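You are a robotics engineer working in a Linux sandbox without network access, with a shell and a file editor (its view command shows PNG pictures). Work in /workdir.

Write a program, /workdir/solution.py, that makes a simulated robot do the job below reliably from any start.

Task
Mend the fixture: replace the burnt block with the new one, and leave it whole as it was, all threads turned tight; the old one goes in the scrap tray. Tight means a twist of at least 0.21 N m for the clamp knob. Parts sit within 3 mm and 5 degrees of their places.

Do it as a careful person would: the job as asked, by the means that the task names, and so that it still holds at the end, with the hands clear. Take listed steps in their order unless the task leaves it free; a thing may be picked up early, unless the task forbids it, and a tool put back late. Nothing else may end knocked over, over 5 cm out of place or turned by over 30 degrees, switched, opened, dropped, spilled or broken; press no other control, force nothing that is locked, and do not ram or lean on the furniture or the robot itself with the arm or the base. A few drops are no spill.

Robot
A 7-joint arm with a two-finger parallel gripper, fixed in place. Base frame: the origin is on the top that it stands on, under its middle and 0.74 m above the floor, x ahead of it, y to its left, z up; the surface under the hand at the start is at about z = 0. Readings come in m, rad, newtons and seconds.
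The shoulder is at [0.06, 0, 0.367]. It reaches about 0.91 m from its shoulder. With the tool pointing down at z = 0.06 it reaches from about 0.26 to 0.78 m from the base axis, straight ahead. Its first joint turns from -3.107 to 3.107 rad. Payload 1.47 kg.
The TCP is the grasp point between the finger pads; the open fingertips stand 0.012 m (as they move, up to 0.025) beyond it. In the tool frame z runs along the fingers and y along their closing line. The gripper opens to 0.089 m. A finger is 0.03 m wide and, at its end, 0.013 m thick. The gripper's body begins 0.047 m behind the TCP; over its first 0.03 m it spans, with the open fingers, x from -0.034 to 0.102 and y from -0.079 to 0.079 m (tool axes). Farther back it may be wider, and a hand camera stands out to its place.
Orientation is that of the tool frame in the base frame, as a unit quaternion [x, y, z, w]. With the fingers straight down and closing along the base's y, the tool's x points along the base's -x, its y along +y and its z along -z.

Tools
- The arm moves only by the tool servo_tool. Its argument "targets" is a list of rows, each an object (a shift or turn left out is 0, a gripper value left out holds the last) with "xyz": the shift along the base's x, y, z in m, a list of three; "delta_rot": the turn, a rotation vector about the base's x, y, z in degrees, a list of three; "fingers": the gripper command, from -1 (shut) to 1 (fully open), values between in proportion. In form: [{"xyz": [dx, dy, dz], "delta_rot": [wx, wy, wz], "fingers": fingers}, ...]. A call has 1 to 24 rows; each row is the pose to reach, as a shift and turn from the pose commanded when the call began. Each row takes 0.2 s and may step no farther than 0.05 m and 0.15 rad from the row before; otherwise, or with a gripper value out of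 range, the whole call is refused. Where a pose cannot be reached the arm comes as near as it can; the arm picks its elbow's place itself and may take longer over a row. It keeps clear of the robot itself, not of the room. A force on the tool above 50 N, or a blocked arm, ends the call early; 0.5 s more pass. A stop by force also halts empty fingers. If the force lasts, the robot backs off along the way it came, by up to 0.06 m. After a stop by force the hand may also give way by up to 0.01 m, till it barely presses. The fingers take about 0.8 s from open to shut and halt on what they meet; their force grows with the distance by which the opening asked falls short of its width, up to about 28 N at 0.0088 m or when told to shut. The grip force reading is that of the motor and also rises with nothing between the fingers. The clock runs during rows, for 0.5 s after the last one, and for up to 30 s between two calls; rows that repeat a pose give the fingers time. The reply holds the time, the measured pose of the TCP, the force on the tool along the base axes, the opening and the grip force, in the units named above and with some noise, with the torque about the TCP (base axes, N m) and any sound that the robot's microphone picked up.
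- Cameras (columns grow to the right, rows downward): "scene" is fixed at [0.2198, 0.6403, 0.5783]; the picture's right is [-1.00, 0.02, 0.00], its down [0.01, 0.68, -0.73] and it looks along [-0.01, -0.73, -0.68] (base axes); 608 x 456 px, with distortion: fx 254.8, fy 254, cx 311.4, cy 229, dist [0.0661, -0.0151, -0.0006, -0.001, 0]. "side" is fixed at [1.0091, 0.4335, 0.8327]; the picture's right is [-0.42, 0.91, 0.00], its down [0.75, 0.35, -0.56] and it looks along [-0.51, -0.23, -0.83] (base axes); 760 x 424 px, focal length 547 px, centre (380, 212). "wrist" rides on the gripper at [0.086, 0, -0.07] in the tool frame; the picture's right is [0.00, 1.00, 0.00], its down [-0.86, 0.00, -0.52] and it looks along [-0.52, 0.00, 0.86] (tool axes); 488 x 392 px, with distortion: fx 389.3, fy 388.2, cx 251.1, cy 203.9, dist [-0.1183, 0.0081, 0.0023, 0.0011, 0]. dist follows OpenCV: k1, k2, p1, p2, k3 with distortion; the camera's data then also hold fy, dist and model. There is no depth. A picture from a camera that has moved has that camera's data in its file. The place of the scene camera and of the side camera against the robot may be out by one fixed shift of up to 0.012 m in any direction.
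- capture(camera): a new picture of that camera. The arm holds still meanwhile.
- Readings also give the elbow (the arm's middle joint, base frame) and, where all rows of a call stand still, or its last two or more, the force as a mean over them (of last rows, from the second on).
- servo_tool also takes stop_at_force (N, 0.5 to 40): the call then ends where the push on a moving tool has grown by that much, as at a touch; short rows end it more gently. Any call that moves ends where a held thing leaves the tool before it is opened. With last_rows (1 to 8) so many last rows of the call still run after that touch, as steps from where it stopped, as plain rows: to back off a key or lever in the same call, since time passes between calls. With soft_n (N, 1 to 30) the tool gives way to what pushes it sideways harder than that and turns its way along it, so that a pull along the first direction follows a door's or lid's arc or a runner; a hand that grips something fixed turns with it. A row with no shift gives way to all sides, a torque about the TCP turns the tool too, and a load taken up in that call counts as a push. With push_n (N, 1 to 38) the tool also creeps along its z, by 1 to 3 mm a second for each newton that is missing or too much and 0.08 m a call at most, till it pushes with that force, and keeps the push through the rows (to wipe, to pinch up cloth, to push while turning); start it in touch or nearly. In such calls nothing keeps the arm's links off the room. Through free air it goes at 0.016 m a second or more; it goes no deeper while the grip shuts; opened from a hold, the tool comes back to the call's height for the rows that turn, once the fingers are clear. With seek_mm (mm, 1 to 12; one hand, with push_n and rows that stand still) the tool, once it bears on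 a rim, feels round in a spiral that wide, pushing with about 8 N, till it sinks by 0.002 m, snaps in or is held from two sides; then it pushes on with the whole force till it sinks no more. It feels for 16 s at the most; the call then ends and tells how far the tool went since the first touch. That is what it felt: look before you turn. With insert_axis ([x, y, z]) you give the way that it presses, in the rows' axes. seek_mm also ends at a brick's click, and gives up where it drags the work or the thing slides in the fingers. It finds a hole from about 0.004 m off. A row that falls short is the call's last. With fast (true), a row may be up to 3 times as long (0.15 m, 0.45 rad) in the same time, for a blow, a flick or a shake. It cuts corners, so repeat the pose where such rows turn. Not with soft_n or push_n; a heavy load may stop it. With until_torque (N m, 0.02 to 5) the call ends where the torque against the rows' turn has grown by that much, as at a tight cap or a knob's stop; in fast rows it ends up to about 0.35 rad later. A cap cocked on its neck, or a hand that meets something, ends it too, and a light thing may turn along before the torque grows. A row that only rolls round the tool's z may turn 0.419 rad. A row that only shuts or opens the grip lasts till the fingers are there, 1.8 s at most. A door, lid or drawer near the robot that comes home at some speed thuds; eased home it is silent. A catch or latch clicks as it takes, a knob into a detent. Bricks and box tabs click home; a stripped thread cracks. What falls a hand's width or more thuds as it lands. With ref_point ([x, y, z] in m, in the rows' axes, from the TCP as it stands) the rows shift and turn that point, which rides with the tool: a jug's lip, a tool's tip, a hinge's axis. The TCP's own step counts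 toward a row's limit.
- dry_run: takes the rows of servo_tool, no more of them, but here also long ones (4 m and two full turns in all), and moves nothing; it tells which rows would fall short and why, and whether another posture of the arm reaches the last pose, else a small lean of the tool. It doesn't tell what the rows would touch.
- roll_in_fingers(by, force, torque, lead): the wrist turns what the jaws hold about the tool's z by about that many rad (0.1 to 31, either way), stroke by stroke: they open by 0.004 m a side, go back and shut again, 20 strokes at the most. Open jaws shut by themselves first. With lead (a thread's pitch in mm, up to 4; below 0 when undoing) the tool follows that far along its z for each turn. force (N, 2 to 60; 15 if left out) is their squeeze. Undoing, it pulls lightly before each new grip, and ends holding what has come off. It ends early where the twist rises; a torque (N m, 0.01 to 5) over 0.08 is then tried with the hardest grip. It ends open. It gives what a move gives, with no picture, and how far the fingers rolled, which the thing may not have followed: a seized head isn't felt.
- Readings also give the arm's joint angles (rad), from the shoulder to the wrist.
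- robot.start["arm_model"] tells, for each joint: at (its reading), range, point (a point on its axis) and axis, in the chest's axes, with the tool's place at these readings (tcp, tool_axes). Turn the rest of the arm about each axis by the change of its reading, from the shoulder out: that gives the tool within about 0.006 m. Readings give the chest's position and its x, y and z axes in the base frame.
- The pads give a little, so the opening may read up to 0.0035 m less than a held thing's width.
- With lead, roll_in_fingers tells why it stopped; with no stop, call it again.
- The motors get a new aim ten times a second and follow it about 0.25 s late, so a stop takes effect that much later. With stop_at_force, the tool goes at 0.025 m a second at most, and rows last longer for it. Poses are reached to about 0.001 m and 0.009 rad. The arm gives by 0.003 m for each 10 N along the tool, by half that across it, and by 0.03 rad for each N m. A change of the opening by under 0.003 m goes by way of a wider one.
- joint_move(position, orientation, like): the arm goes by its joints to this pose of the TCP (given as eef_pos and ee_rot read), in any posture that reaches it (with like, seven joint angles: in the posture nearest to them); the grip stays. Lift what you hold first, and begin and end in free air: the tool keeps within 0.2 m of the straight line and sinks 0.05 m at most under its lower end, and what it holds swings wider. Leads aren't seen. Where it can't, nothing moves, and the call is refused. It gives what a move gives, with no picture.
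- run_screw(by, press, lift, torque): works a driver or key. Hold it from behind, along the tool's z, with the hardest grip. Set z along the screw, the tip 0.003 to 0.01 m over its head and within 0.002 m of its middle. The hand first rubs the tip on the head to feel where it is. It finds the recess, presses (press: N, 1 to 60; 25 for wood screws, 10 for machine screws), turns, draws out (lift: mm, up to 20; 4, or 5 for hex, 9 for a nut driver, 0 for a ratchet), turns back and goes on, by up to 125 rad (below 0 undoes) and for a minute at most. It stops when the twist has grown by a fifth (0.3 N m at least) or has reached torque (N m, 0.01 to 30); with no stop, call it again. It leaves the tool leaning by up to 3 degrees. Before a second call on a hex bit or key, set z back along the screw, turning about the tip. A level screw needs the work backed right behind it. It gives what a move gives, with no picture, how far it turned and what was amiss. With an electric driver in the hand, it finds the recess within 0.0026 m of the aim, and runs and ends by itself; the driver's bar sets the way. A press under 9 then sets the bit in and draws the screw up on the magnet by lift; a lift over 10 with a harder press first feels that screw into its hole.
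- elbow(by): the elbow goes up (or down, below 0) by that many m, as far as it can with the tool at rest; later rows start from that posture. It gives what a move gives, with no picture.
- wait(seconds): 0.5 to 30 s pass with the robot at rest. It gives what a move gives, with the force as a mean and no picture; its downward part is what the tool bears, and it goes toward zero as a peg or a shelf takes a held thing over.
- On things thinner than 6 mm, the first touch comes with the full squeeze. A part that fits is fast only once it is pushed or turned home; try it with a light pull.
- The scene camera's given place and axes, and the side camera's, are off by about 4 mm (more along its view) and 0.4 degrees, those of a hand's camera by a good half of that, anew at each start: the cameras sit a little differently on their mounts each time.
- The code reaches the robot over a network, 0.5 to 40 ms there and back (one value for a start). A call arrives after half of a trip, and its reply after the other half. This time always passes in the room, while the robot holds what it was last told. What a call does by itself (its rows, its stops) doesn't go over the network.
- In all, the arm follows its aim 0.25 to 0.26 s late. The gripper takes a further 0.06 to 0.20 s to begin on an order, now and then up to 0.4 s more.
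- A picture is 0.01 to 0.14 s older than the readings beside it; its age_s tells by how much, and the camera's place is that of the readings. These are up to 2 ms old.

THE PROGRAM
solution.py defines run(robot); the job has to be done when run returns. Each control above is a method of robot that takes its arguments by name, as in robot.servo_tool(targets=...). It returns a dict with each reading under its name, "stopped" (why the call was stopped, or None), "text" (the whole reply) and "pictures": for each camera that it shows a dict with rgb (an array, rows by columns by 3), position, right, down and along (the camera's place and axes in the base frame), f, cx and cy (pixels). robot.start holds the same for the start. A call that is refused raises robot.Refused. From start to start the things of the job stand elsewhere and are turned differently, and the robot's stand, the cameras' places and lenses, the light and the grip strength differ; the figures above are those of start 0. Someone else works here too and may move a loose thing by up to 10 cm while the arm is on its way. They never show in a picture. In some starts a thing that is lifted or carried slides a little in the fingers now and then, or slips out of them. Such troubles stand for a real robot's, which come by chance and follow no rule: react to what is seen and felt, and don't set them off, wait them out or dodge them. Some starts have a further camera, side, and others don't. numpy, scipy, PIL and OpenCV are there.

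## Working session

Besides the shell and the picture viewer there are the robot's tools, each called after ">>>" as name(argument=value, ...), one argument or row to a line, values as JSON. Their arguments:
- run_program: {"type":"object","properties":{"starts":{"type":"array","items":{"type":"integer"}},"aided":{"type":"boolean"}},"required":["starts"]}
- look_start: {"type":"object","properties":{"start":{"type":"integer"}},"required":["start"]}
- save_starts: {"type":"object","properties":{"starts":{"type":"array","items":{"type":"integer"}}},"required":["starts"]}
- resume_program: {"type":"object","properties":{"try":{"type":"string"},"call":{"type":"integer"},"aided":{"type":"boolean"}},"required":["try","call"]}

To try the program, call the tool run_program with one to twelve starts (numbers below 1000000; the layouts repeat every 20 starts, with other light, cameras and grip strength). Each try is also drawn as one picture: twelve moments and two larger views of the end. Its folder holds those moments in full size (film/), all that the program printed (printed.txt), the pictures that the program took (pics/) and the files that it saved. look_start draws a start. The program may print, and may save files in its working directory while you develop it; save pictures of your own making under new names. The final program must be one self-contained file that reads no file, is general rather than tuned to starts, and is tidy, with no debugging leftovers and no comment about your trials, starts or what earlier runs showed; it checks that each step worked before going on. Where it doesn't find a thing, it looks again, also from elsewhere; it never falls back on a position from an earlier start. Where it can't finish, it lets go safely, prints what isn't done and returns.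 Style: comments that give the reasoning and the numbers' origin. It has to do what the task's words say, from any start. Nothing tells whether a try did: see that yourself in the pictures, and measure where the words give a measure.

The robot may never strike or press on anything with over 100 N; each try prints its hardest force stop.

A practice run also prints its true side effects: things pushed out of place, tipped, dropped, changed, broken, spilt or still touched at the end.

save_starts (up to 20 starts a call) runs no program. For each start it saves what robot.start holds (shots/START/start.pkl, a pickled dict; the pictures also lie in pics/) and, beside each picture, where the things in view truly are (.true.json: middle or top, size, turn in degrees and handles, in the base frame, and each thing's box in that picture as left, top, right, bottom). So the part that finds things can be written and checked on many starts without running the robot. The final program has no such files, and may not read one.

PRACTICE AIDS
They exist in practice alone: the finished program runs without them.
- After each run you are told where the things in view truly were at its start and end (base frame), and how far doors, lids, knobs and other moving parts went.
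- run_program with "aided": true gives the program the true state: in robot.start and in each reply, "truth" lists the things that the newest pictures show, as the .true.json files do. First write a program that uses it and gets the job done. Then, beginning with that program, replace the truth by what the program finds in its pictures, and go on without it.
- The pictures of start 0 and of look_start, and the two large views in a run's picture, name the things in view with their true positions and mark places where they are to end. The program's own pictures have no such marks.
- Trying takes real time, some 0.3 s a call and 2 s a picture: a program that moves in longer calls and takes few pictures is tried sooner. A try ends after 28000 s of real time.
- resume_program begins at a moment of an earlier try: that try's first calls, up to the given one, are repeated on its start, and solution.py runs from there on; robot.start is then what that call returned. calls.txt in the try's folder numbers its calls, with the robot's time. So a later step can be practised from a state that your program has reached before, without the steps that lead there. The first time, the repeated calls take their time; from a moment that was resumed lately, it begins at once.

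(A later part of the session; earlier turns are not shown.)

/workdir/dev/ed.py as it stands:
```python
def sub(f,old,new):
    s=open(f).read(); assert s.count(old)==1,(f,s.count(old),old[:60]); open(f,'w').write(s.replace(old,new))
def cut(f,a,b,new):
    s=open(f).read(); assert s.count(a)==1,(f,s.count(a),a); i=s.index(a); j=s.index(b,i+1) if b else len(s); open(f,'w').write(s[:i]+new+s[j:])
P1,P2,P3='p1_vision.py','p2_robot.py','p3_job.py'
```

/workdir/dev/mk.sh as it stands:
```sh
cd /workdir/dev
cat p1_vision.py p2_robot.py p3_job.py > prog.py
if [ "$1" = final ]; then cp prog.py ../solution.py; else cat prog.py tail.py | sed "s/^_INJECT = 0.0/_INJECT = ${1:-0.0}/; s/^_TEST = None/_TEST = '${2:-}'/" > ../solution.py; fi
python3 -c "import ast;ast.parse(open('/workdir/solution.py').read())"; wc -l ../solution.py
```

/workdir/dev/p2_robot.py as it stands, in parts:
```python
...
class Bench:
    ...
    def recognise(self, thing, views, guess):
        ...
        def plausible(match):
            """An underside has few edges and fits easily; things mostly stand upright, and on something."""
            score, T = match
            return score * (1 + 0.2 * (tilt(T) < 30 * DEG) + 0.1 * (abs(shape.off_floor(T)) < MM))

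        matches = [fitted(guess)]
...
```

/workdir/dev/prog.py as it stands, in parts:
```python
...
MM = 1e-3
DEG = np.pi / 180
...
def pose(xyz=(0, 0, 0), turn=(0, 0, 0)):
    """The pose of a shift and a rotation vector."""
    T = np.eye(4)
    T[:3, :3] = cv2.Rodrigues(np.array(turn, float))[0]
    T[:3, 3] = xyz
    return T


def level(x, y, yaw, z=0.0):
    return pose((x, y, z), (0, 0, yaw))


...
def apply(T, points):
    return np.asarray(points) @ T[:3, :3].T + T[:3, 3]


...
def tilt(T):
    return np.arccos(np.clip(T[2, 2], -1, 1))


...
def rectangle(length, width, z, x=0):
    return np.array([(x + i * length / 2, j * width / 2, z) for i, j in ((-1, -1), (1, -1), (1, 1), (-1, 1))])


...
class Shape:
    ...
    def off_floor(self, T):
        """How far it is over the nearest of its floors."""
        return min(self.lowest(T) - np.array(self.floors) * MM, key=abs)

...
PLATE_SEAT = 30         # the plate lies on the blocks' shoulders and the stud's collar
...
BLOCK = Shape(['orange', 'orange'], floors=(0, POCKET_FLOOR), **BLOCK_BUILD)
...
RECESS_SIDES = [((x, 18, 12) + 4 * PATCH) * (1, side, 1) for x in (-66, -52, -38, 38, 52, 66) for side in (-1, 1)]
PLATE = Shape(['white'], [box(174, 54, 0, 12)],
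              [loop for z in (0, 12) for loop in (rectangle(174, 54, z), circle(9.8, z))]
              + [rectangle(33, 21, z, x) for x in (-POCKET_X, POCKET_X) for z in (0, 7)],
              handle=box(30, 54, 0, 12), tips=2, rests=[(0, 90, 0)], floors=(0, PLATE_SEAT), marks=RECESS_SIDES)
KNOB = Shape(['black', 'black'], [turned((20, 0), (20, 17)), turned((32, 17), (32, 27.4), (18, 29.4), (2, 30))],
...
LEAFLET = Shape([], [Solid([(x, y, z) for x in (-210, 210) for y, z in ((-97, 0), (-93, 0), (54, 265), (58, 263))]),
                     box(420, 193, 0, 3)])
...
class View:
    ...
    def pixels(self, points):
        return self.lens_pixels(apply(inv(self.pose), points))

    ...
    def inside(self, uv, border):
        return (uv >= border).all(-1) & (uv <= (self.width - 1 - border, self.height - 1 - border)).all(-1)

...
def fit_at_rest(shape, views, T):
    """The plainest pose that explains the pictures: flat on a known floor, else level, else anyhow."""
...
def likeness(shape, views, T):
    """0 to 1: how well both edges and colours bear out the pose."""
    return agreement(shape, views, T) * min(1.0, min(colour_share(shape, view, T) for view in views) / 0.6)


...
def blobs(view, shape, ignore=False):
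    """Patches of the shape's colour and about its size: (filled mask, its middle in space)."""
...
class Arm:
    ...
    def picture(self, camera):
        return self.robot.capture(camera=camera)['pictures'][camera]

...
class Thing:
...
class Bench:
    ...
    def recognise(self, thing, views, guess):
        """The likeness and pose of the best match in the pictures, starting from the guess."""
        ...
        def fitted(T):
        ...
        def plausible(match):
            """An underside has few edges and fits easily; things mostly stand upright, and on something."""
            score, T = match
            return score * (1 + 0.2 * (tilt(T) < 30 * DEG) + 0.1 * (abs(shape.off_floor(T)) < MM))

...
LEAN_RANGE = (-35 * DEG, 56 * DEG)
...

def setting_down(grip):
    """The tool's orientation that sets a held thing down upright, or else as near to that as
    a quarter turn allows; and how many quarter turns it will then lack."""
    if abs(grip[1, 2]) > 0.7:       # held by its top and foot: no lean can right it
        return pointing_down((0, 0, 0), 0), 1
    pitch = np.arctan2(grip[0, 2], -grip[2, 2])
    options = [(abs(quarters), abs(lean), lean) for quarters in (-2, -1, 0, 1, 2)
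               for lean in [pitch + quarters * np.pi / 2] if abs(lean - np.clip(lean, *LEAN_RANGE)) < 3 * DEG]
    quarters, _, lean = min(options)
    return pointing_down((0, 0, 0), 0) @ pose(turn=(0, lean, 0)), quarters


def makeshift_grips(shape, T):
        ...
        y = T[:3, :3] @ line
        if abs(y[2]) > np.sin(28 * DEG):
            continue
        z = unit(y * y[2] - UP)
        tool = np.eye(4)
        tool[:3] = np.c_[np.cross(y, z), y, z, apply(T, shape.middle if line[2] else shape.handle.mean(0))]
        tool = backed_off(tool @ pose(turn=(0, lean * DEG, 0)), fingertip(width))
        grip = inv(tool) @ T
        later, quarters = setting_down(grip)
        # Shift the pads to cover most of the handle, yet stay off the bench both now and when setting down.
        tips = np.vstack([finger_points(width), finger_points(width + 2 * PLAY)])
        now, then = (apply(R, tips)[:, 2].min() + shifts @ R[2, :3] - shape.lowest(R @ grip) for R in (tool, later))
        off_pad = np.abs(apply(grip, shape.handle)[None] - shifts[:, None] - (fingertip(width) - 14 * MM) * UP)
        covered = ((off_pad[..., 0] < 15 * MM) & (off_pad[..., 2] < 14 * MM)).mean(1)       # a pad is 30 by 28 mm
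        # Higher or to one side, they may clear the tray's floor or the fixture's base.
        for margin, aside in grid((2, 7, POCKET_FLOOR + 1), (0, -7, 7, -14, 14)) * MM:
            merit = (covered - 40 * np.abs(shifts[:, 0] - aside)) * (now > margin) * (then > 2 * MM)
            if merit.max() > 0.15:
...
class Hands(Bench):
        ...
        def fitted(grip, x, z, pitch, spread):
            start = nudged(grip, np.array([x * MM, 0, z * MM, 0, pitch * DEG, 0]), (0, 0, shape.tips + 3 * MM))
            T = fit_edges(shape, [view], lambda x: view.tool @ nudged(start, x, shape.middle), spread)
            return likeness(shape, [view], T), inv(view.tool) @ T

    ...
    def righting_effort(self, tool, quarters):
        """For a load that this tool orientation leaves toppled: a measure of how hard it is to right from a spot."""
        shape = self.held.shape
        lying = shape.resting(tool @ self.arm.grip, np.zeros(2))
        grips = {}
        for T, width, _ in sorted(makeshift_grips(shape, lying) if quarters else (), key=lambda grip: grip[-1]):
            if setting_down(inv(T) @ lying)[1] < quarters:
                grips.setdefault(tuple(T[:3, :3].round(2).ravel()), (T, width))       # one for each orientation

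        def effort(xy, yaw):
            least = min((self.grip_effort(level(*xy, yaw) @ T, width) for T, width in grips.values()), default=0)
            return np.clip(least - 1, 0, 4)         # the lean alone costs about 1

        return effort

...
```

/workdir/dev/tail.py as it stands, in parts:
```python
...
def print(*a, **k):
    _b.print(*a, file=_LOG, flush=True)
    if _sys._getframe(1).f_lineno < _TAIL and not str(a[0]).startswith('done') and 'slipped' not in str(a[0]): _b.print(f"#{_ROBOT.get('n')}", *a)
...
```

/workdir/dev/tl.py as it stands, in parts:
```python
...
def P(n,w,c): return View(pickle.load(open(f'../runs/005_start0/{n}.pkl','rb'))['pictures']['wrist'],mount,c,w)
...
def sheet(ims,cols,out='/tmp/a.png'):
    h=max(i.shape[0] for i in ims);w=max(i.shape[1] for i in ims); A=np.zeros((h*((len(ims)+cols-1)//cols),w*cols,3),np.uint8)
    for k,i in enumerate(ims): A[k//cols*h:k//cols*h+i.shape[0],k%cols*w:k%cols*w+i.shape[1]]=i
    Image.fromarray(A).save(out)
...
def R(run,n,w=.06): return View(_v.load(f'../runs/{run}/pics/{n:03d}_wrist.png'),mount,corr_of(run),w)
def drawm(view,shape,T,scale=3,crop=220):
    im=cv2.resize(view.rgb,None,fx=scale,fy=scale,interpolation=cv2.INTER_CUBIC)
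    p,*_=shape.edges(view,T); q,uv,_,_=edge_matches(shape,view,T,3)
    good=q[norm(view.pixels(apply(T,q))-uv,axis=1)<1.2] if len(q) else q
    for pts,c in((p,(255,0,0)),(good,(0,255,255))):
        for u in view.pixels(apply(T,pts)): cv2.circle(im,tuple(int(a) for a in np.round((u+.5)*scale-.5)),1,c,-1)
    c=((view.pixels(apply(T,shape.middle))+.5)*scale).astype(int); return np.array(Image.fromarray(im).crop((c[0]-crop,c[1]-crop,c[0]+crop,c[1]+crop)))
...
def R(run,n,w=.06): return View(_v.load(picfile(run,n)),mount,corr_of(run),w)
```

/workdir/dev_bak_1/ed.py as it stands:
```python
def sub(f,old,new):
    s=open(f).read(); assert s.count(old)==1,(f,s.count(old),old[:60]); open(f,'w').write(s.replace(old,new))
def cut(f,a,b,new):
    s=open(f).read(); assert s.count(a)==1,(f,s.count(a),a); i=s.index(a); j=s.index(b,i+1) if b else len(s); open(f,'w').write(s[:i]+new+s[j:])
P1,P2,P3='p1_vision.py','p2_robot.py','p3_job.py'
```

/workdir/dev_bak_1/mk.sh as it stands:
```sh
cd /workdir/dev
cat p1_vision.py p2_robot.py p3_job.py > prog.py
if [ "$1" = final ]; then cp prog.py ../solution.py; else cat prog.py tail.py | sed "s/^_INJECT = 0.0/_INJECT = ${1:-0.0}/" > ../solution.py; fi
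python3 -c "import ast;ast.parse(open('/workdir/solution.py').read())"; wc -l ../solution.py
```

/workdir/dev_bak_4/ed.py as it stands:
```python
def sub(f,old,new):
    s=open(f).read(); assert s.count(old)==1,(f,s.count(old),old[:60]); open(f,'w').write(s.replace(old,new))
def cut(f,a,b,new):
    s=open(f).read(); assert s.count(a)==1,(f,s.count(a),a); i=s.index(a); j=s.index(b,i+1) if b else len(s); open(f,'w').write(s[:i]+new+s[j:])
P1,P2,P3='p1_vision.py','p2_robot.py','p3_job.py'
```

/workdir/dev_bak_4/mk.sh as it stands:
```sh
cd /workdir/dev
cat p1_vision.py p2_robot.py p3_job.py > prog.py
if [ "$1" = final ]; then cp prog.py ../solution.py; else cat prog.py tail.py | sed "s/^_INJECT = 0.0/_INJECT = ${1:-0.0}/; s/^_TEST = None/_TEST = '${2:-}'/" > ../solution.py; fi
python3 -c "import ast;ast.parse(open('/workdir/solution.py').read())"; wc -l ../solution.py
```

View /tmp/a.png

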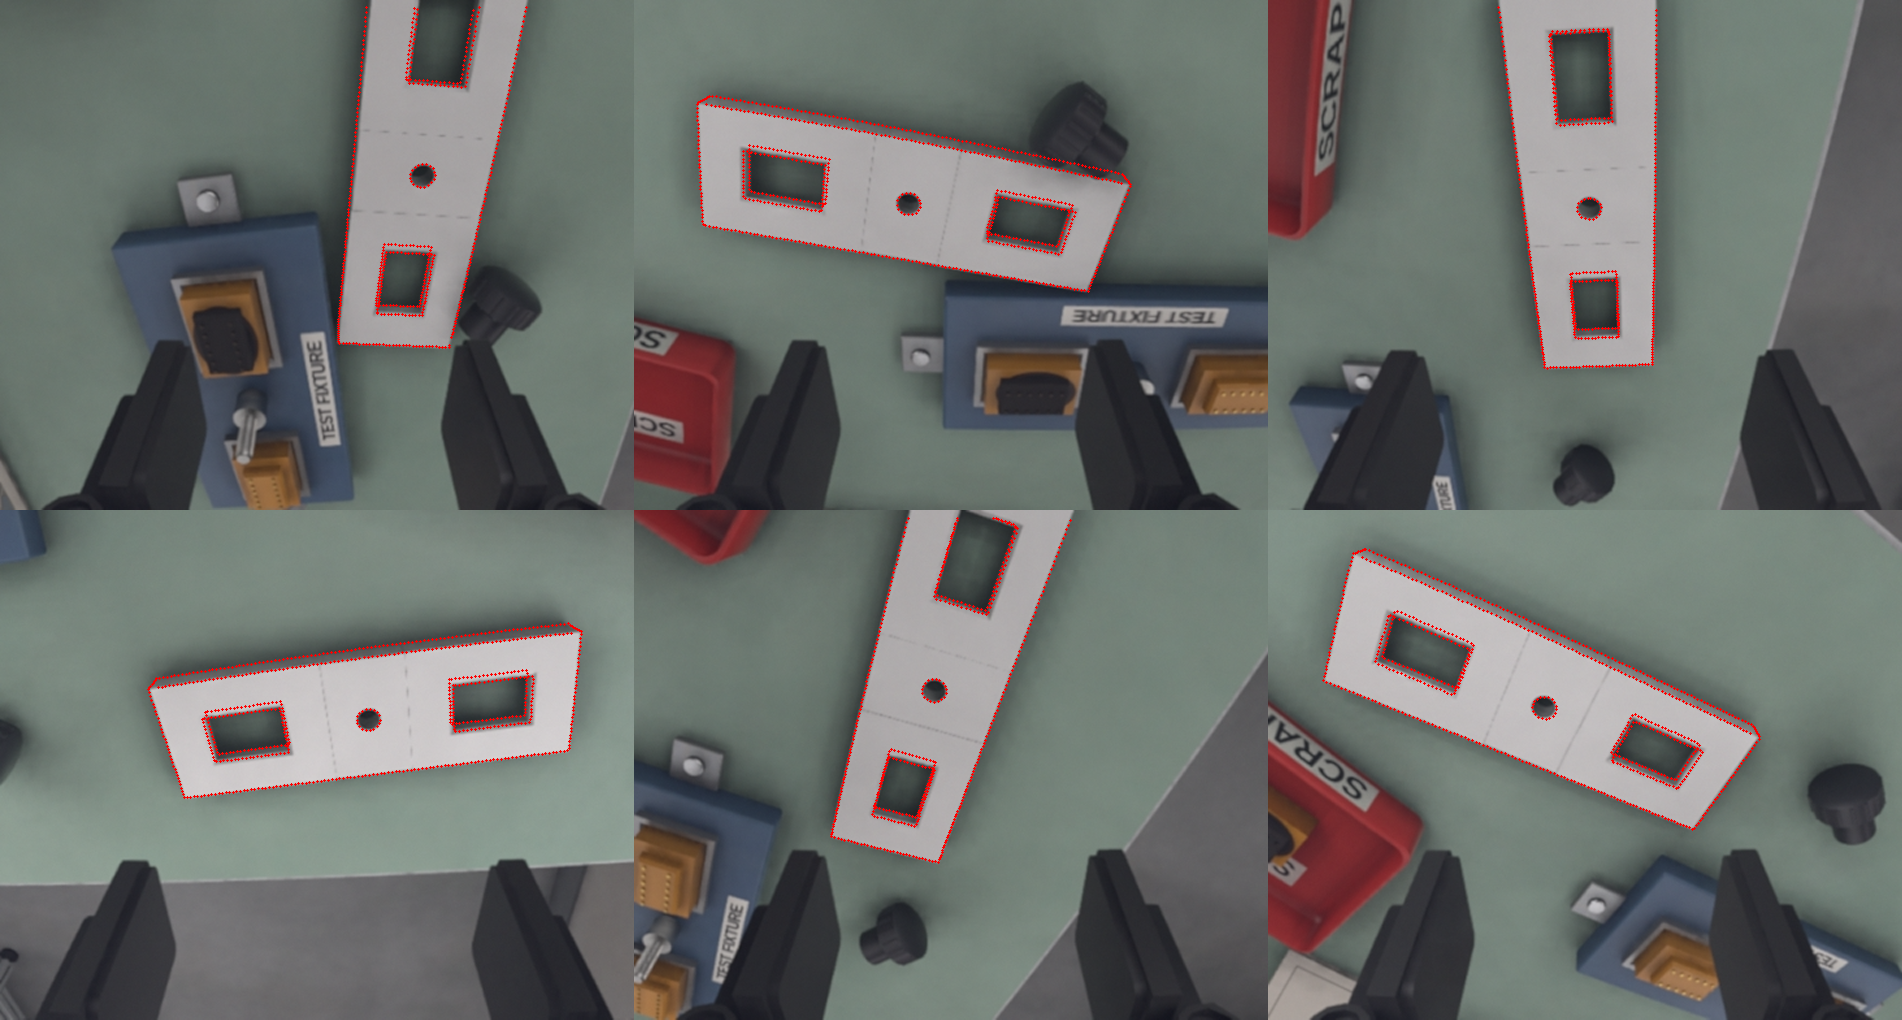

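```bash
cd /workdir/dev; cat > t23.py <<'EOF'
from tl import *
run='042_start239'
ims=[]
cases=((79,(540,11),-10),(81,(540,11),-10),(132,(648,-19),5),(135,(648,-19),5),(248,(616,9),5),(251,(616,9),5))
V=[R(run,n) for n,*_ in cases]
base=PLATE.creases
for L,Wd,z,keep in ((33,21,0,0),(34,22,0,0),(35,23,0,0),(36,24,0,0),(37,25,0,0),(35,23,0,1),(36,24,0,1)):
    PLATE.creases=base[:4]+[rectangle(L,Wd,0,x)*MM for x in (-52,52)]+[rectangle(33,21,7,x)*MM for x in (-52,52)]+([rectangle(33,21,1.5,x)*MM for x in (-52,52)] if keep else [])
    out=[]
    for v,(n,xy,yaw) in zip(V,cases):
        T=fit_at_rest(PLATE,[v],level(xy[0]*MM,xy[1]*MM,yaw*DEG)@PLATE.upended)
        out.append(round(likeness(PLATE,[v],T),2))
    print(L,Wd,keep,out)
PLATE.creases=base
for v,(n,xy,yaw) in list(zip(V,cases))[2:]:
    T=fit_at_rest(PLATE,[v],level(xy[0]*MM,xy[1]*MM,yaw*DEG)@PLATE.upended)
    ims.append(drawm(v,PLATE,T,3,420))
sheet(ims,2)
EOF
OMP_NUM_THREADS=1 python3 t23.py
```

```text
33 21 0 [np.float64(0.56), np.float64(0.7), np.float64(0.86), np.float64(0.74), np.float64(0.84), np.float64(0.69)]
34 22 0 [np.float64(0.64), np.float64(0.76), np.float64(0.73), np.float64(0.76), np.float64(0.79), np.float64(0.75)]
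35 23 0 [np.float64(0.7), np.float64(0.76), np.float64(0.74), np.float64(0.81), np.float64(0.76), np.float64(0.74)]
36 24 0 [np.float64(0.61), np.float64(0.81), np.float64(0.82), np.float64(0.78), np.float64(0.84), np.float64(0.75)]
37 25 0 [np.float64(0.52), np.float64(0.74), np.float64(0.84), np.float64(0.77), np.float64(0.79), np.float64(0.7)]
35 23 1 [np.float64(0.65), np.float64(0.8), np.float64(0.78), np.float64(0.84), np.float64(0.81), np.float64(0.77)]
36 24 1 [np.float64(0.61), np.float64(0.82), np.float64(0.86), np.float64(0.81), np.float64(0.86), np.float64(0.8)]
```

View /tmp/a.png

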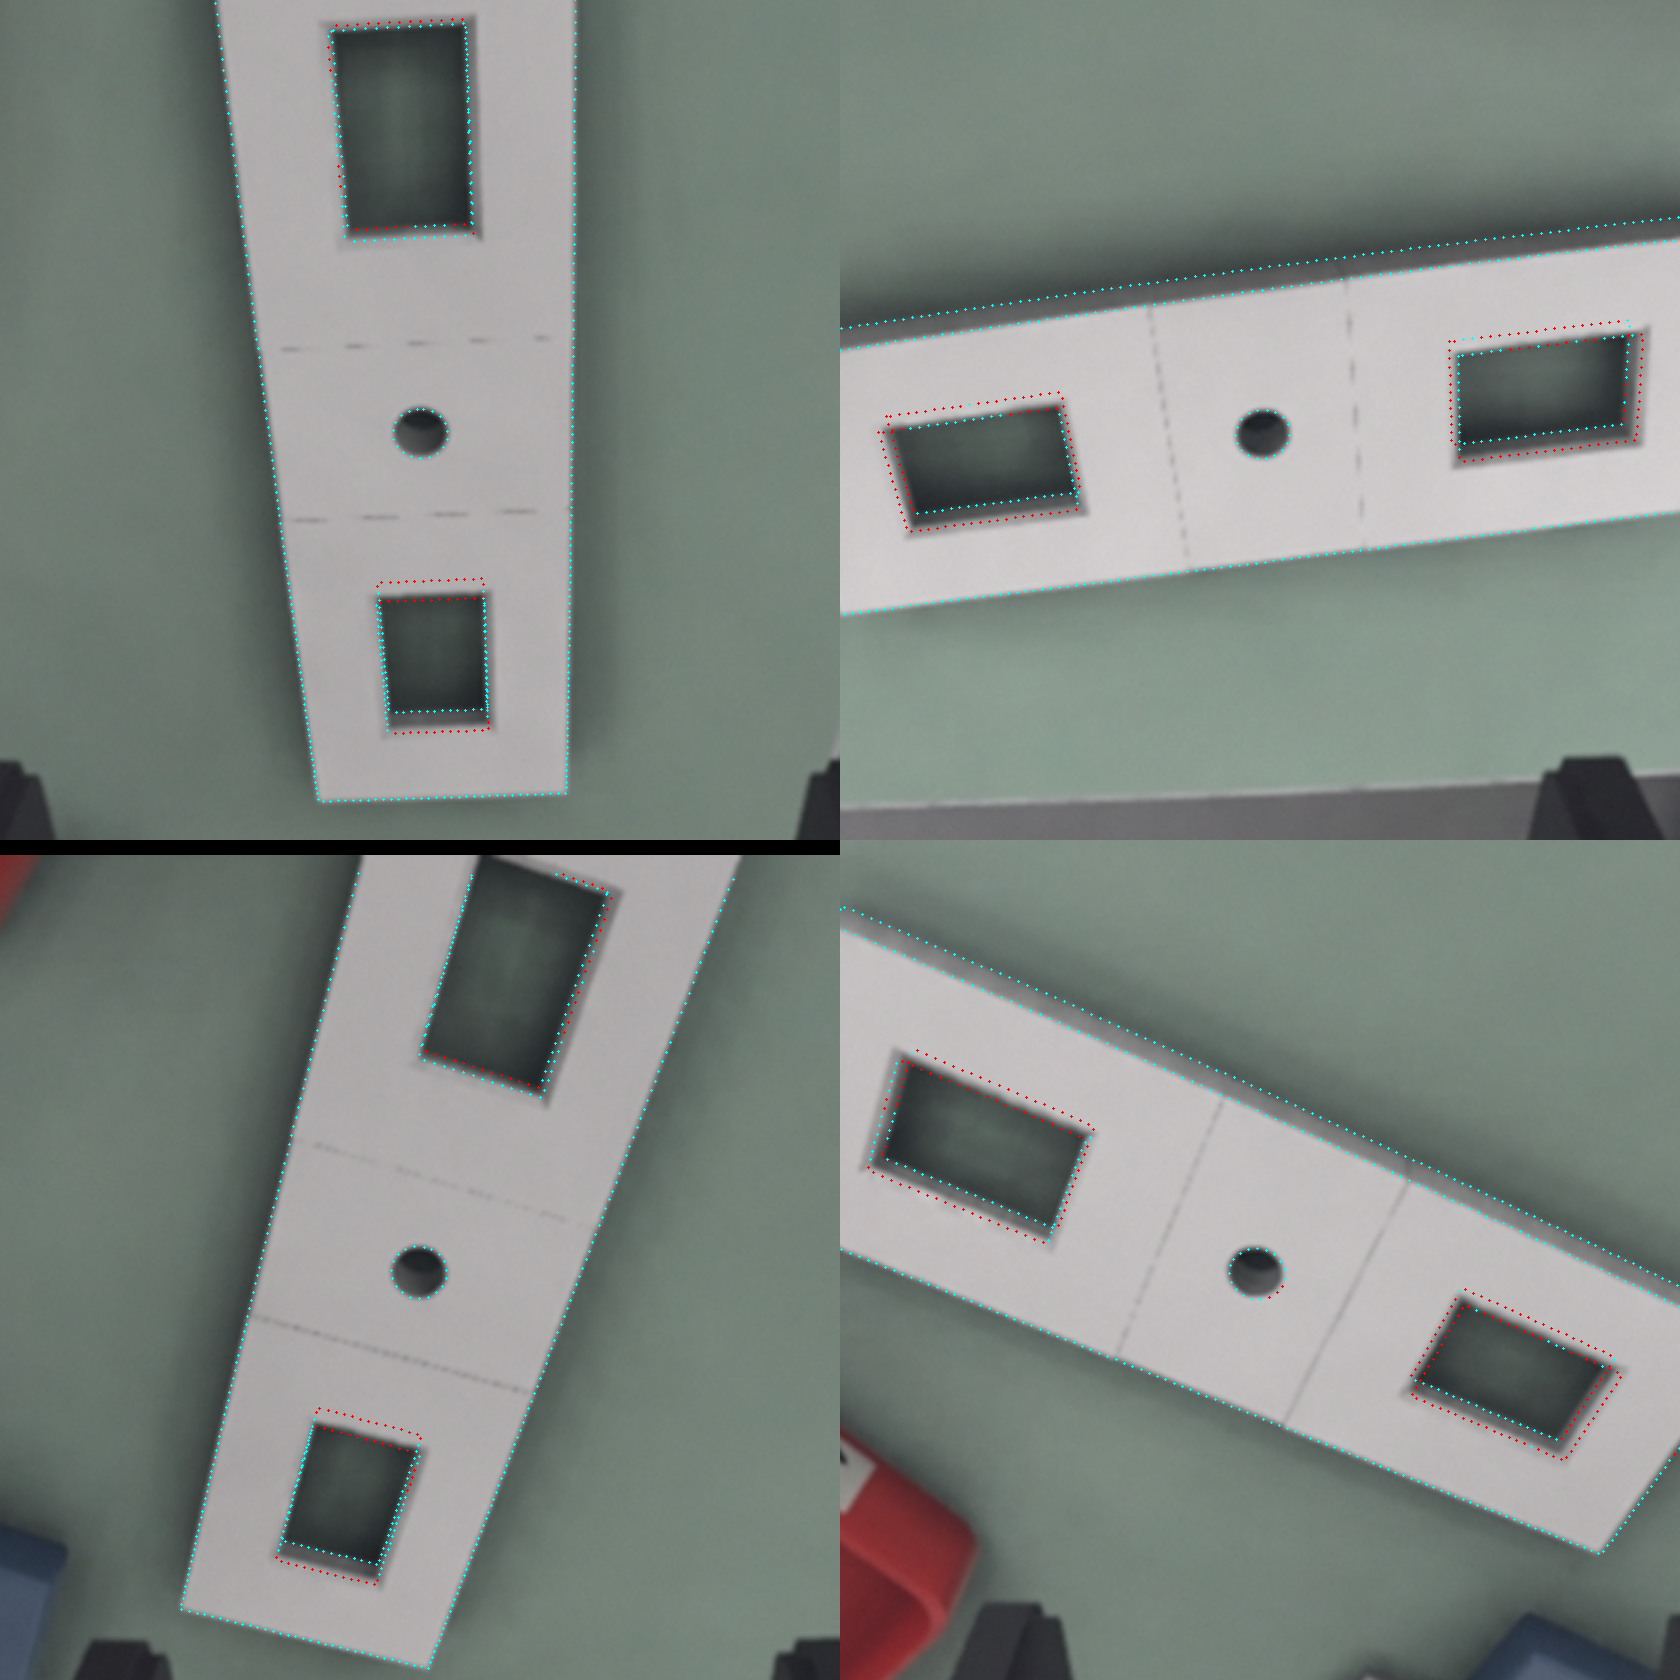

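```bash
cd /workdir; cp -r dev dev_bak_5; cd dev; cat > /tmp/e.py <<'EOF'
from ed import *
sub(P1,"tips=2, rests=[(0, 90, 0)], floors=(0, PLATE_SEAT), marks=RECESS_SIDES)","tips=2, rests=[(0, 90, 0), (180, 0, 0)], floors=(0, PLATE_SEAT),\n              marks=RECESS_SIDES)")
sub(P2,'''            """An underside has few edges and fits easily; things mostly stand upright, and on something."""
            score, T = match
            return score * (1 + 0.2 * (tilt(T) < 30 * DEG) + 0.1 * (abs(shape.off_floor(T)) < MM))
''','''            """Things mostly stand upright, and on something; a block's underside has few edges and fits easily."""
            score, T = match
            upright = (0.05 if shape is PLATE and abs(T[2, 2]) > 0.9 else 0.2) * (tilt(T) < 30 * DEG)
            return score * (1 + upright + 0.1 * (abs(shape.off_floor(T)) < MM))
''')
sub(P3,'''def setting_down(grip):
    """The tool's orientation that sets a held thing down upright, or else as near to that as
    a quarter turn allows; and how many quarter turns it will then lack."""
''','''def setting_down(grip, slack=12 * DEG):
    """The tool's orientation that sets a held thing down upright, or else as near to that as a quarter turn
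    allows; and how many quarter turns it will then lack. By slack, it may be left to settle by itself."""
''')
sub(P3,"if abs(lean - np.clip(lean, *LEAN_RANGE)) < 3 * DEG]","if abs(lean - np.clip(lean, *LEAN_RANGE)) < slack]")
sub(P3,"pose(turn=(0, lean, 0)), quarters","pose(turn=(0, np.clip(lean, *LEAN_RANGE), 0)), quarters")
sub(P3,"        later, quarters = setting_down(grip)\n","        later, quarters = setting_down(grip, 3 * DEG)       # the rest of the slack is for slips and errors\n")
sub(P3,"if setting_down(inv(T) @ lying)[1] < quarters:","if setting_down(inv(T) @ lying, 3 * DEG)[1] < quarters:")
EOF
python3 /tmp/e.py 2>&1 || PYTHONPATH=. python3 /tmp/e.py; grep -n "def plausible" -A6 p2_robot.py; sed -n 1,60p sim.py; ls t*.py; grep -l recognise t*.py
```

```text
Traceback (most recent call last):
  File "/tmp/e.py", line 1, in <module>
    from ed import *
ModuleNotFoundError: No module named 'ed'
459:        def plausible(match):
460-            """Things mostly stand upright, and on something; a block's underside has few edges and fits easily."""
461-            score, T = match
462-            upright = (0.05 if shape is PLATE and abs(T[2, 2]) > 0.9 else 0.2) * (tilt(T) < 30 * DEG)
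463-            return score * (1 + upright + 0.1 * (abs(shape.off_floor(T)) < MM))
464-
465-        matches = [fitted(guess)]
# geometry-only test of the planner: parts are moved / toppled at random, and the real bring() logic must get them home
from tl import *
import prog, sys, builtins, collections
def parse(line):
    m=re.search(r'\[(.*?)\] yaw (\S+)',line); x=eval(m[1]); return level(x[0]*MM,x[1]*MM,float(m[2])*DEG,0)
def layouts():
    out={}
    for f in sorted(glob.glob('../runs/*/log.txt')):
        run=f.split('/')[2]
        if int(run[:3])<14: continue
        L=open(f).read().split('\n'); k=[i for i,l in enumerate(L) if l.startswith(' survey: frame')]
        if not k: continue
        k=k[0]; s=int(run.split('start')[1])
        try:
            P=[parse(L[k+i]) for i in range(4)]; t=[l for l in L if ' recognise' in l and 'scrap tray' in l]
            if t: P[2]=parse(t[-1])
            out[s%20]=(run,P,int(L[k+3].split('pocket')[1]))
        except Exception: pass
    return out
def prepare(s):
    run,(frame,leaf,tray,new),pocket=LAY[s]
    P=pickle.load(open(f'../shots/{s}/start.pkl','rb'))['pictures']
    outline=bench_outline([View(p,mount,np.eye(4),.089) if n=='wrist' else View(p) for n,p in P.items()])
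    cells=np.insert(bench_cells(MAP_CELL),2,.002,axis=2)
    free=(outline.distance(cells)<0)&(norm(cells[...,:2]-frame[:2,3],axis=-1)<.5)
    for solid,T in [(BASE,frame),(TRAY.solids[0],tray),(BLOCK.solids[0],new)]+[(x,leaf) for x in LEAFLET.solids]:
        free&=solid.distance(apply(inv(T),cells))>.005
    return outline,free
import v as _v
class Log(list): pass
class FakeArm(Arm):
    def __init__(s,T): s.tool=s.before=T; s.mount=mount; s.opening=.089; s.grip=None; s.twist=lean_and_twist(T)[1]; s.joints=[0]*7; s.reply={'grasp_force':20}
    def do(s,*a,**k): return None
    def follow(s,path,**o):
        s.before=s.tool; s.tool=path[-1]
        if o.get('stop_at_force')==4 and s.job.held: s.tool=raised(s.tool,8*MM)
        s.twist=lean_and_twist(s.tool)[1]
    def set_opening(s,o): s.opening=min(o,.089)
    def raise_elbow(s): pass
prog.fit_at_rest=lambda shape,views,T:T
prog.likeness=lambda *a:1
class Dummy:
    def share(s,*a): return 0
class Sim(Job):
    def __init__(s,start,prep):
        run,(frame,leaf,tray,new),s.pocket=LAY[start]
        class R: start=s0
        Bench.__init__(s,R) if False else None
        s.arm=FakeArm(tool_pose(np.r_[frame[:2,3],.2],0)); s.arm.job=s
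        s.outline,free=prep; s.free=free.copy(); s.frame=frame
        s.leaflet=Thing('leaflet',LEAFLET,leaf); s.tray=Thing('scrap tray',TRAY,tray)
        s.knob=Thing('knob',KNOB,s.seat(KNOB_SEAT)); s.plate=Thing('guide plate',PLATE,s.seat(PLATE_SEAT))
        s.burnt=Thing('burnt block',BURNT,s.seat(POCKET_FLOOR,s.pocket)); s.sound=Thing('sound block',BLOCK,s.seat(POCKET_FLOOR,-s.pocket))
        s.new=Thing('new block',BLOCK,new); s.parts=[s.knob,s.plate,s.burnt,s.sound,s.new]; s.things=s.parts+[s.tray,s.leaflet]
        s.held=None; s.failed=[]; s.cramped=[]; s.log=[]
    def look(s,at=None): return Dummy()
    def locate(s,thing):
        try: s.viewpoint(apply(thing.pose,thing.shape.middle),.13)
        except Trouble as t: s.log.append('noview')
        return []
t1.py
t10.py
t11.py
t12.py
t13.py
t14.py
t15.py
t16.py
t17.py
t18.py
t19.py
t2.py
t20.py
t21.py
t22.py
t23.py
t3.py
t4.py
t5.py
t6.py
t7.py
t8.py
t9.py
tail.py
tl.py
t9.py
tail.py
```

```bash
cd /workdir/dev; bash mk.sh >/dev/null; nproc; cat > t23.py <<'EOF'
from tl import *
import sys
from multiprocessing import Pool
cases=[]
for f in sorted(glob.glob('../runs/0[34]*/log.txt')):
    run=f.split('/')[2]
    for l in open(f):
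        m=re.match(r' #(\d+) recognise1 guide plate (\S+) (\[.*?\]) yaw (\S+) tilt (\S+) ERR (\[.*?\]) dyaw (\S+) truetilt (\S+)',l)
        if m:
            p=np.array(eval(m[3]))*MM; e=np.array(eval(m[6]))*MM
            cases.append((run,int(m[1]),float(m[2]),p,float(m[4]),float(m[5]),e,float(m[7]),float(m[8])))
odd=[c for c in cases if c[8]>10 or c[2]<.85]; rest=[c for c in cases if not(c[8]>10 or c[2]<.85)]
rng=np.random.default_rng(0); cases=odd+[rest[i] for i in rng.choice(len(rest),40,replace=False)]
class B(Bench):
    def __init__(s):
        s.leaflet=Thing('l',LEAFLET); s.plate=Thing('p',PLATE); s.burnt=s.sound=s.new=Thing('b',BLOCK); s.parts=[s.plate]; s.held=None
def one(c):
    run,n,sc,p,yaw,tl,e,dy,tt=c
    try: v=R(run,n)
    except Exception as x: return None
    centre=p+np.array([0,0,.006*np.cos(tl*DEG)])-e
    guess=level(centre[0]+.02,centre[1]-.015,(yaw-dy+8)*DEG)
    b=B(); t=time.time(); s,T=b.recognise(b.plate,[v],guess)
    return run,n,sc,np.round(norm(e)/MM,1),tl,'->',round(s,2),np.round(norm(apply(T,PLATE.middle)-centre)/MM,1),round(tilt(T)/DEG),'true',tt,round(time.time()-t,1)
with Pool(4) as P:
    for r in P.imap(one,cases):
        if r and (r[-2]>10 or r[7]>3 or abs(r[8]-r[-2])>10 or r[6]<.55): print(*r)
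print(len(cases))
EOF
OMP_NUM_THREADS=1 python3 t23.py
```

```text
2
041_start222 91 0.38 26.3 0.0 -> 0.38 29.0 0 true 29.0 7.0
041_start222 93 0.55 28.5 22.3 -> 0.26 34.0 0 true 29.0 11.6
041_start222 95 0.5 32.2 27.7 -> 0.61 134.4 29 true 29.0 14.2
041_start222 99 0.42 24.4 0.0 -> 0.5 153.0 0 true 29.0 9.7
041_start222 101 0.42 23.1 23.8 -> 0.21 35.7 0 true 29.0 13.5
041_start222 103 0.91 2.0 28.6 -> 0.68 147.2 0 true 29.0 10.8
041_start224 85 0.38 37.0 0.0 -> 0.3 30.9 0 true 26.0 9.0
041_start224 88 0.48 42.0 0.0 -> 0.24 30.5 0 true 26.0 9.2
041_start224 90 1.0 1.0 25.6 -> 0.31 17.1 0 true 26.0 10.2
041_start226 246 0.68 10.4 2.4 -> 0.72 6.2 3 true 136.0 13.0
041_start226 249 0.86 1.3 138.6 -> 0.81 3.9 136 true 136.0 12.3
041_start226 251 0.8 1.8 139.7 -> 0.78 4.6 139 true 136.0 10.2
041_start226 253 0.35 17.3 0.0 -> 0.33 17.3 0 true 136.0 10.4
041_start226 257 0.55 18.3 0.0 -> 0.39 159.0 90 true 136.0 8.8
041_start226 259 0.44 19.9 0.0 -> 0.83 0.9 136 true 136.0 12.7
041_start226 261 0.83 1.8 139.2 -> 0.62 20.0 46 true 136.0 13.1
041_start226 263 0.72 0.7 135.7 -> 0.33 17.7 0 true 136.0 11.1
041_start226 265 0.62 17.1 180.0 -> 0.81 97.6 88 true 136.0 13.4
041_start226 267 0.86 1.1 138.0 -> 0.82 4.4 138 true 136.0 10.8
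041_start226 269 0.85 1.6 138.7 -> 0.81 5.1 140 true 136.0 10.7
041_start226 272 0.72 0.6 135.7 -> 0.35 19.0 0 true 136.0 12.6
041_start226 274 0.66 89.9 88.5 -> 0.66 90.3 89 true 136.0 12.3
041_start226 276 0.86 1.4 135.6 -> 0.84 4.7 136 true 136.0 7.1
041_start226 278 0.84 1.0 135.5 -> 0.81 4.4 136 true 136.0 10.4
041_start226 280 0.72 0.9 135.7 -> 0.32 17.5 0 true 136.0 9.9
041_start226 282 0.59 17.2 180.0 -> 0.35 120.3 180 true 136.0 9.9
041_start226 284 0.79 1.2 141.1 -> 0.81 4.7 140 true 136.0 12.5
041_start226 286 0.8 1.0 135.8 -> 0.61 8.4 180 true 136.0 12.8
041_start226 288 0.77 1.2 135.9 -> 0.73 149.5 0 true 136.0 8.9
041_start226 291 0.73 1.1 135.9 -> 0.33 155.5 180 true 136.0 8.7
041_start226 293 0.79 1.0 135.9 -> 0.81 5.0 138 true 136.0 18.7
041_start226 295 0.63 7.0 180.0 -> 0.63 7.0 180 true 136.0 16.2
041_start226 297 0.66 147.3 0.0 -> 0.66 147.2 0 true 136.0 10.4
041_start226 299 0.12 144.0 0.0 -> 0.72 24.0 0 true 136.0 5.7
041_start226 315 0.21 21.8 0.0 -> 0.69 146.6 173 true 136.0 11.7
041_start226 317 0.14 18.1 0.0 -> 0.82 137.5 19 true 136.0 10.8
041_start226 320 0.14 126.9 0.0 -> 0.52 303.2 14 true 136.0 11.0
041_start226 335 0.55 98.4 70.7 -> 0.52 100.7 95 true 136.0 11.6
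041_start226 337 0.5 94.5 91.1 -> 0.66 287.5 0 true 136.0 16.1
041_start226 339 0.59 9.2 0.0 -> 0.82 0.8 135 true 136.0 10.5
041_start226 342 0.15 22.6 0.0 -> 0.76 2.1 137 true 136.0 11.9
041_start226 344 0.61 128.2 89.4 -> 0.83 6.0 136 true 136.0 14.6
041_start226 346 0.59 175.5 92.1 -> 0.67 264.0 0 true 136.0 12.9
041_start226 351 0.43 121.2 0.0 -> 0.39 17.5 0 true 136.0 11.7
041_start226 353 0.14 114.6 0.0 -> 0.0 30.2 0 true 136.0 0.1
041_start226 357 0.67 2.3 7.1 -> 0.63 2.1 8 true 136.0 10.6
041_start226 359 0.49 18.7 0.0 -> 0.3 17.2 0 true 136.0 11.4
041_start226 361 0.84 1.4 140.0 -> 0.52 19.7 140 true 136.0 11.8
041_start226 363 0.82 1.7 139.7 -> 0.61 5.1 7 true 136.0 11.4
041_start226 365 0.35 17.2 0.0 -> 0.32 17.3 0 true 136.0 14.1
041_start226 370 0.33 21.2 0.0 -> 0.3 17.1 0 true 136.0 10.6
041_start226 372 0.01 279.2 90.0 -> 0.0 274.3 90 true 136.0 2.2
041_start226 374 0.0 321.3 0.0 -> 0.0 30.2 0 true 136.0 0.1
041_start226 388 0.16 22.0 0.0 -> 0.29 147.6 180 true 136.0 9.2
041_start226 390 0.19 20.2 0.0 -> 0.82 136.3 28 true 136.0 10.9
041_start226 392 0.05 126.5 0.0 -> 0.66 223.3 18 true 136.0 14.7
041_start226 407 0.27 27.4 0.0 -> 0.56 6.5 0 true 136.0 10.3
041_start226 409 0.56 195.3 90.0 -> 0.27 15.3 0 true 136.0 10.6
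041_start226 412 1.0 156.4 17.0 -> 0.9 138.9 64 true 136.0 11.6
041_start226 414 0.77 0.9 135.8 -> 0.67 156.0 0 true 136.0 9.8
041_start226 416 0.78 1.0 135.7 -> 0.82 5.1 138 true 136.0 11.8
041_start226 418 0.77 0.8 135.8 -> 0.83 4.8 137 true 136.0 13.0
041_start226 420 0.75 1.0 135.9 -> 0.75 149.1 0 true 136.0 8.5
041_start229 181 0.77 11.8 9.7 -> 0.77 11.3 10 true 14.0 7.9
041_start229 183 0.99 1.1 14.0 -> 0.99 2.1 14 true 14.0 5.2
041_start230 76 0.54 13.2 0.0 -> 0.98 1.8 17 true 17.0 3.7
041_start230 78 0.99 1.1 17.7 -> 0.95 1.7 18 true 17.0 3.8
042_start220 252 0.47 52.8 0.0 -> 0.47 52.9 0 true 20.0 6.4
042_start220 255 0.31 42.4 10.9 -> 0.28 236.5 0 true 20.0 6.7
042_start220 271 0.57 29.5 14.9 -> 0.58 29.8 15 true 20.0 8.7
042_start220 274 0.85 2.0 0.0 -> 1.0 163.3 17 true 20.0 8.5
042_start223 94 0.2 73.3 0.0 -> 0.62 56.6 0 true 0.0 6.4
042_start223 98 0.2 75.3 90.0 -> 0.68 40.1 2 true 0.0 9.2
042_start223 100 0.12 256.0 0.0 -> 0.0 39.1 0 true 0.0 0.1
042_start231 239 0.42 18.6 0.0 -> 0.27 41.0 0 true 90.0 6.8
042_start231 241 0.44 25.4 0.0 -> 0.77 276.5 25 true 90.0 9.4
042_start231 243 0.28 24.1 0.0 -> 0.12 44.5 0 true 90.0 0.9
042_start231 247 0.47 42.4 0.0 -> 0.34 57.9 0 true 90.0 6.0
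042_start231 249 0.72 36.6 0.0 -> 0.33 43.2 0 true 90.0 8.6
042_start231 251 0.62 37.3 0.0 -> 0.16 78.8 90 true 90.0 2.6
042_start231 254 0.64 39.6 0.0 -> 0.09 45.1 0 true 90.0 0.6
042_start231 257 0.69 31.9 0.0 -> 0.42 25.9 0 true 90.0 8.3
042_start231 259 0.13 75.9 90.0 -> 0.14 69.6 90 true 90.0 1.7
042_start231 264 0.12 217.6 0.0 -> 0.0 44.7 0 true 90.0 2.2
042_start231 266 0.05 308.2 0.0 -> 0.0 44.7 0 true 90.0 0.1
042_start231 279 0.45 37.7 3.1 -> 0.4 38.3 3 true 90.0 7.4
042_start231 281 0.44 26.9 19.1 -> 0.84 274.8 17 true 90.0 9.2
042_start231 283 0.37 16.9 0.0 -> 0.85 231.2 87 true 90.0 7.3
042_start231 285 0.47 44.6 10.4 -> 0.45 44.4 29 true 90.0 9.2
042_start231 287 0.39 18.9 0.0 -> 0.49 36.1 0 true 90.0 6.5
042_start231 289 0.34 19.9 0.0 -> 0.27 42.2 0 true 90.0 7.4
042_start231 291 0.0 293.4 0.0 -> 0.3 376.2 180 true 90.0 6.7
042_start231 307 0.0 56.3 0.0 -> 0.33 41.4 0 true 90.0 6.4
042_start231 309 0.52 36.6 9.1 -> 0.5 39.0 7 true 90.0 9.0
042_start231 311 0.45 18.4 0.0 -> 0.48 17.9 0 true 90.0 7.9
042_start231 313 0.34 21.9 0.0 -> 0.27 44.1 0 true 90.0 7.8
042_start231 315 0.16 43.7 0.0 -> 0.45 30.6 0 true 90.0 7.9
042_start231 329 0.53 39.1 13.1 -> 0.48 44.4 29 true 90.0 10.8
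042_start231 331 0.49 17.8 0.0 -> 0.51 27.4 8 true 90.0 9.5
042_start231 333 0.34 21.6 0.0 -> 0.42 26.9 0 true 90.0 7.0
042_start231 335 0.41 26.6 13.9 -> 0.16 33.4 0 true 90.0 2.9
042_start231 338 0.51 21.8 0.0 -> 0.56 17.9 8 true 90.0 8.2
042_start231 340 0.37 33.5 11.2 -> 0.24 44.6 0 true 90.0 7.7
042_start231 342 0.0 244.0 0.0 -> 0.0 276.6 180 true 90.0 1.5
042_start235 196 1.0 1.4 21.4 -> 0.76 151.5 0 true 22.0 8.8
042_start235 198 0.99 1.1 22.0 -> 0.28 32.5 0 true 22.0 7.2
042_start238 86 0.99 0.8 17.9 -> 0.99 2.2 18 true 18.0 3.3
042_start238 88 0.97 0.6 18.5 -> 0.45 29.4 24 true 18.0 8.4
042_start239 79 0.44 20.4 0.0 -> 0.57 0.6 180 true 180.0 8.1
042_start239 81 0.57 19.6 0.0 -> 0.7 0.3 180 true 180.0 9.5
042_start239 116 0.59 19.3 0.0 -> 0.74 0.2 180 true 180.0 9.1
042_start239 118 0.59 19.4 0.0 -> 0.77 0.2 180 true 180.0 7.8
042_start239 132 0.58 20.0 0.0 -> 0.86 0.3 180 true 180.0 4.3
042_start239 135 0.57 19.1 0.0 -> 0.75 0.4 180 true 180.0 9.6
042_start239 223 0.59 22.2 0.0 -> 0.87 0.7 180 true 180.0 3.9
042_start239 225 0.57 19.5 0.0 -> 0.76 0.1 180 true 180.0 8.3
042_start239 245 0.14 20.1 0.0 -> 0.89 0.5 180 true 180.0 4.5
042_start239 248 0.6 19.3 0.0 -> 0.85 0.3 180 true 180.0 9.5
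042_start239 251 0.59 19.3 0.0 -> 0.69 0.2 180 true 180.0 7.6
042_start239 295 0.81 0.6 180.0 -> 0.65 59.5 0 true 180.0 6.4
042_start239 297 0.86 1.2 180.0 -> 0.47 193.3 91 true 180.0 4.7
042_start239 316 0.8 0.9 90.0 -> 0.07 84.6 0 true 90.0 2.6
042_start239 318 0.68 0.6 90.0 -> 0.01 86.9 0 true 90.0 0.4
042_start220 321 1.0 0.7 0.0 -> 0.7 56.4 0 true 0.0 5.3
042_start225 315 0.92 0.8 0.0 -> 0.86 158.7 0 true 0.0 8.3
041_start230 217 1.0 0.9 0.0 -> 0.56 42.8 0 true 0.0 7.4
041_start229 210 0.92 0.9 0.0 -> 0.76 135.5 8 true 0.0 9.5
039_start211 161 0.92 0.8 0.0 -> 0.78 54.1 0 true 0.0 7.2
042_start239 361 0.93 0.4 0.0 -> 0.69 53.6 0 true 0.0 6.4
039_start205 173 0.99 0.5 0.0 -> 0.64 170.9 0 true 0.0 7.7
041_start224 226 0.99 0.2 0.0 -> 0.29 37.9 0 true 0.0 6.7
038_start205 174 0.99 0.6 0.0 -> 0.68 55.9 0 true 0.0 5.4
038_start201 65 1.0 0.6 0.0 -> 0.69 182.3 90 true 0.0 5.3
041_start224 71 0.99 0.5 0.0 -> 0.43 51.9 0 true 0.0 8.9
038_start219 64 1.0 0.5 0.0 -> 0.45 35.9 10 true 0.0 8.7
038_start203 63 0.98 0.4 0.0 -> 0.34 206.1 180 true 0.0 6.2
038_start200 181 0.96 0.4 0.0 -> 0.71 48.9 0 true 0.0 7.0
038_start219 189 1.0 0.9 0.0 -> 0.3 44.5 0 true 0.0 4.1
177
```

```bash
cd /workdir/dev; cat > /tmp/e.py <<'EOF'
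from ed import *
cut(P2,'        def plausible(match):','        matches = [fitted(guess)]','''        def plausible(match):
            """Things mostly stand upright, and on something. What shows few edges fits easily:
            a block's underside, or a thing that is mostly outside the picture."""
            score, T = match
            upright = (0.05 if shape is PLATE and abs(T[2, 2]) > 0.9 else 0.2) * (tilt(T) < 30 * DEG)
            shown = views[-1].inside(views[-1].pixels(apply(T, shape.points)), 0).mean()
            return score * min(shown / 0.6, 1) * (1 + upright + 0.1 * (abs(shape.off_floor(T)) < MM))

''')
EOF
PYTHONPATH=. python3 /tmp/e.py; bash mk.sh >/dev/null
python3 - <<'EOF'
s=open('t23.py').read()
s=s.replace("odd=[c for c in cases if c[8]>10 or c[2]<.85]","cases=[c for c in cases if c[0] not in ('041_start226','042_start231')]; odd=[c for c in cases if c[8]>10 or c[2]<.85]").replace("Pool(4)","Pool(2)")
s=s.replace("if r and (r[-2]>10 or r[7]>3 or abs(r[8]-r[-2])>10 or r[6]<.55): print(*r)","if r and (r[7]>4 or abs(r[8]-r[-2])>10 or r[6]<.55): print(*r); bad.append(r[:2])").replace("with Pool","bad=[]\nwith Pool").replace("print(len(cases))","print(len(bad),'of',len(cases)); pickle.dump((cases,bad),open('/tmp/plate_cases.pkl','wb'))")
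open('t23.py','w').write(s)
EOF
time OMP_NUM_THREADS=1 python3 t23.py
```

```text
041_start222 91 0.38 26.3 0.0 -> 0.38 29.0 0 true 29.0 2.5
041_start222 93 0.55 28.5 22.3 -> 0.26 34.0 0 true 29.0 3.2
041_start222 95 0.5 32.2 27.7 -> 0.49 34.7 0 true 29.0 4.1
041_start222 99 0.42 24.4 0.0 -> 0.5 153.0 0 true 29.0 2.9
041_start222 101 0.42 23.1 23.8 -> 0.21 35.7 0 true 29.0 3.8
041_start222 103 0.91 2.0 28.6 -> 0.68 147.2 0 true 29.0 3.2
041_start224 85 0.38 37.0 0.0 -> 0.3 30.9 0 true 26.0 2.9
041_start224 88 0.48 42.0 0.0 -> 0.24 30.5 0 true 26.0 3.8
041_start224 90 1.0 1.0 25.6 -> 0.31 17.1 0 true 26.0 2.7
041_start229 181 0.77 11.8 9.7 -> 0.77 11.3 10 true 14.0 3.3
042_start220 252 0.47 52.8 0.0 -> 0.47 52.9 0 true 20.0 3.8
042_start220 255 0.31 42.4 10.9 -> 0.28 236.5 0 true 20.0 4.8
042_start220 271 0.57 29.5 14.9 -> 0.58 29.8 15 true 20.0 3.1
042_start220 274 0.85 2.0 0.0 -> 0.49 50.7 0 true 20.0 3.8
042_start223 94 0.2 73.3 0.0 -> 0.62 56.6 0 true 0.0 3.3
042_start223 98 0.2 75.3 90.0 -> 0.68 40.1 2 true 0.0 3.1
042_start223 100 0.12 256.0 0.0 -> 0.0 39.1 0 true 0.0 0.0
042_start235 196 1.0 1.4 21.4 -> 0.76 151.5 0 true 22.0 3.2
042_start235 198 0.99 1.1 22.0 -> 0.28 32.5 0 true 22.0 2.6
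042_start238 88 0.97 0.6 18.5 -> 0.45 29.4 24 true 18.0 3.2
042_start239 295 0.81 0.6 180.0 -> 0.65 59.5 0 true 180.0 2.3
042_start239 297 0.86 1.2 180.0 -> 0.29 253.9 180 true 180.0 2.9
042_start239 316 0.8 0.9 90.0 -> 0.07 84.6 0 true 90.0 0.8
042_start239 318 0.68 0.6 90.0 -> 0.01 86.9 0 true 90.0 0.2
042_start225 69 1.0 0.8 0.0 -> 0.35 34.2 0 true 0.0 3.5
037_start1015 63 0.98 0.3 0.0 -> 0.41 232.6 0 true 0.0 2.4
038_start207 178 1.0 0.9 0.0 -> 0.62 39.0 0 true 0.0 3.3
041_start233 223 0.91 0.0 0.0 -> 0.7 94.0 88 true 0.0 2.5
041_start225 86 0.99 0.8 0.0 -> 0.63 48.3 5 true 0.0 3.2
038_start219 189 1.0 0.9 0.0 -> 0.3 44.5 0 true 0.0 2.8
042_start220 321 1.0 0.7 0.0 -> 0.7 56.4 0 true 0.0 2.4
038_start218 164 0.99 0.5 0.0 -> 0.76 215.9 0 true 0.0 3.1
32 of 93
real	1m48.943s
user	3m28.824s
sys	0m0.673s
```

```bash
cd /workdir/dev; cat > t24.py <<'EOF'
from tl import *
L=[('041_start222',91),('041_start222',103),('041_start224',85),('042_start220',252),('042_start223',94),('042_start235',198),('042_start239',295),('042_start239',316),('042_start225',69),('038_start207',178),('041_start233',223),('038_start219',189)]
ims=[]
for run,n in L:
    v=R(run,n); im=v.rgb.copy()
    for b,p in blobs(v,PLATE):
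        cv2.drawContours(im,cv2.findContours(b.astype(np.uint8),cv2.RETR_EXTERNAL,cv2.CHAIN_APPROX_SIMPLE)[0],-1,(255,0,0),1)
    ims.append(im)
sheet(ims,4)
EOF
OMP_NUM_THREADS=1 python3 t24.py
```

```text
(no output)
```

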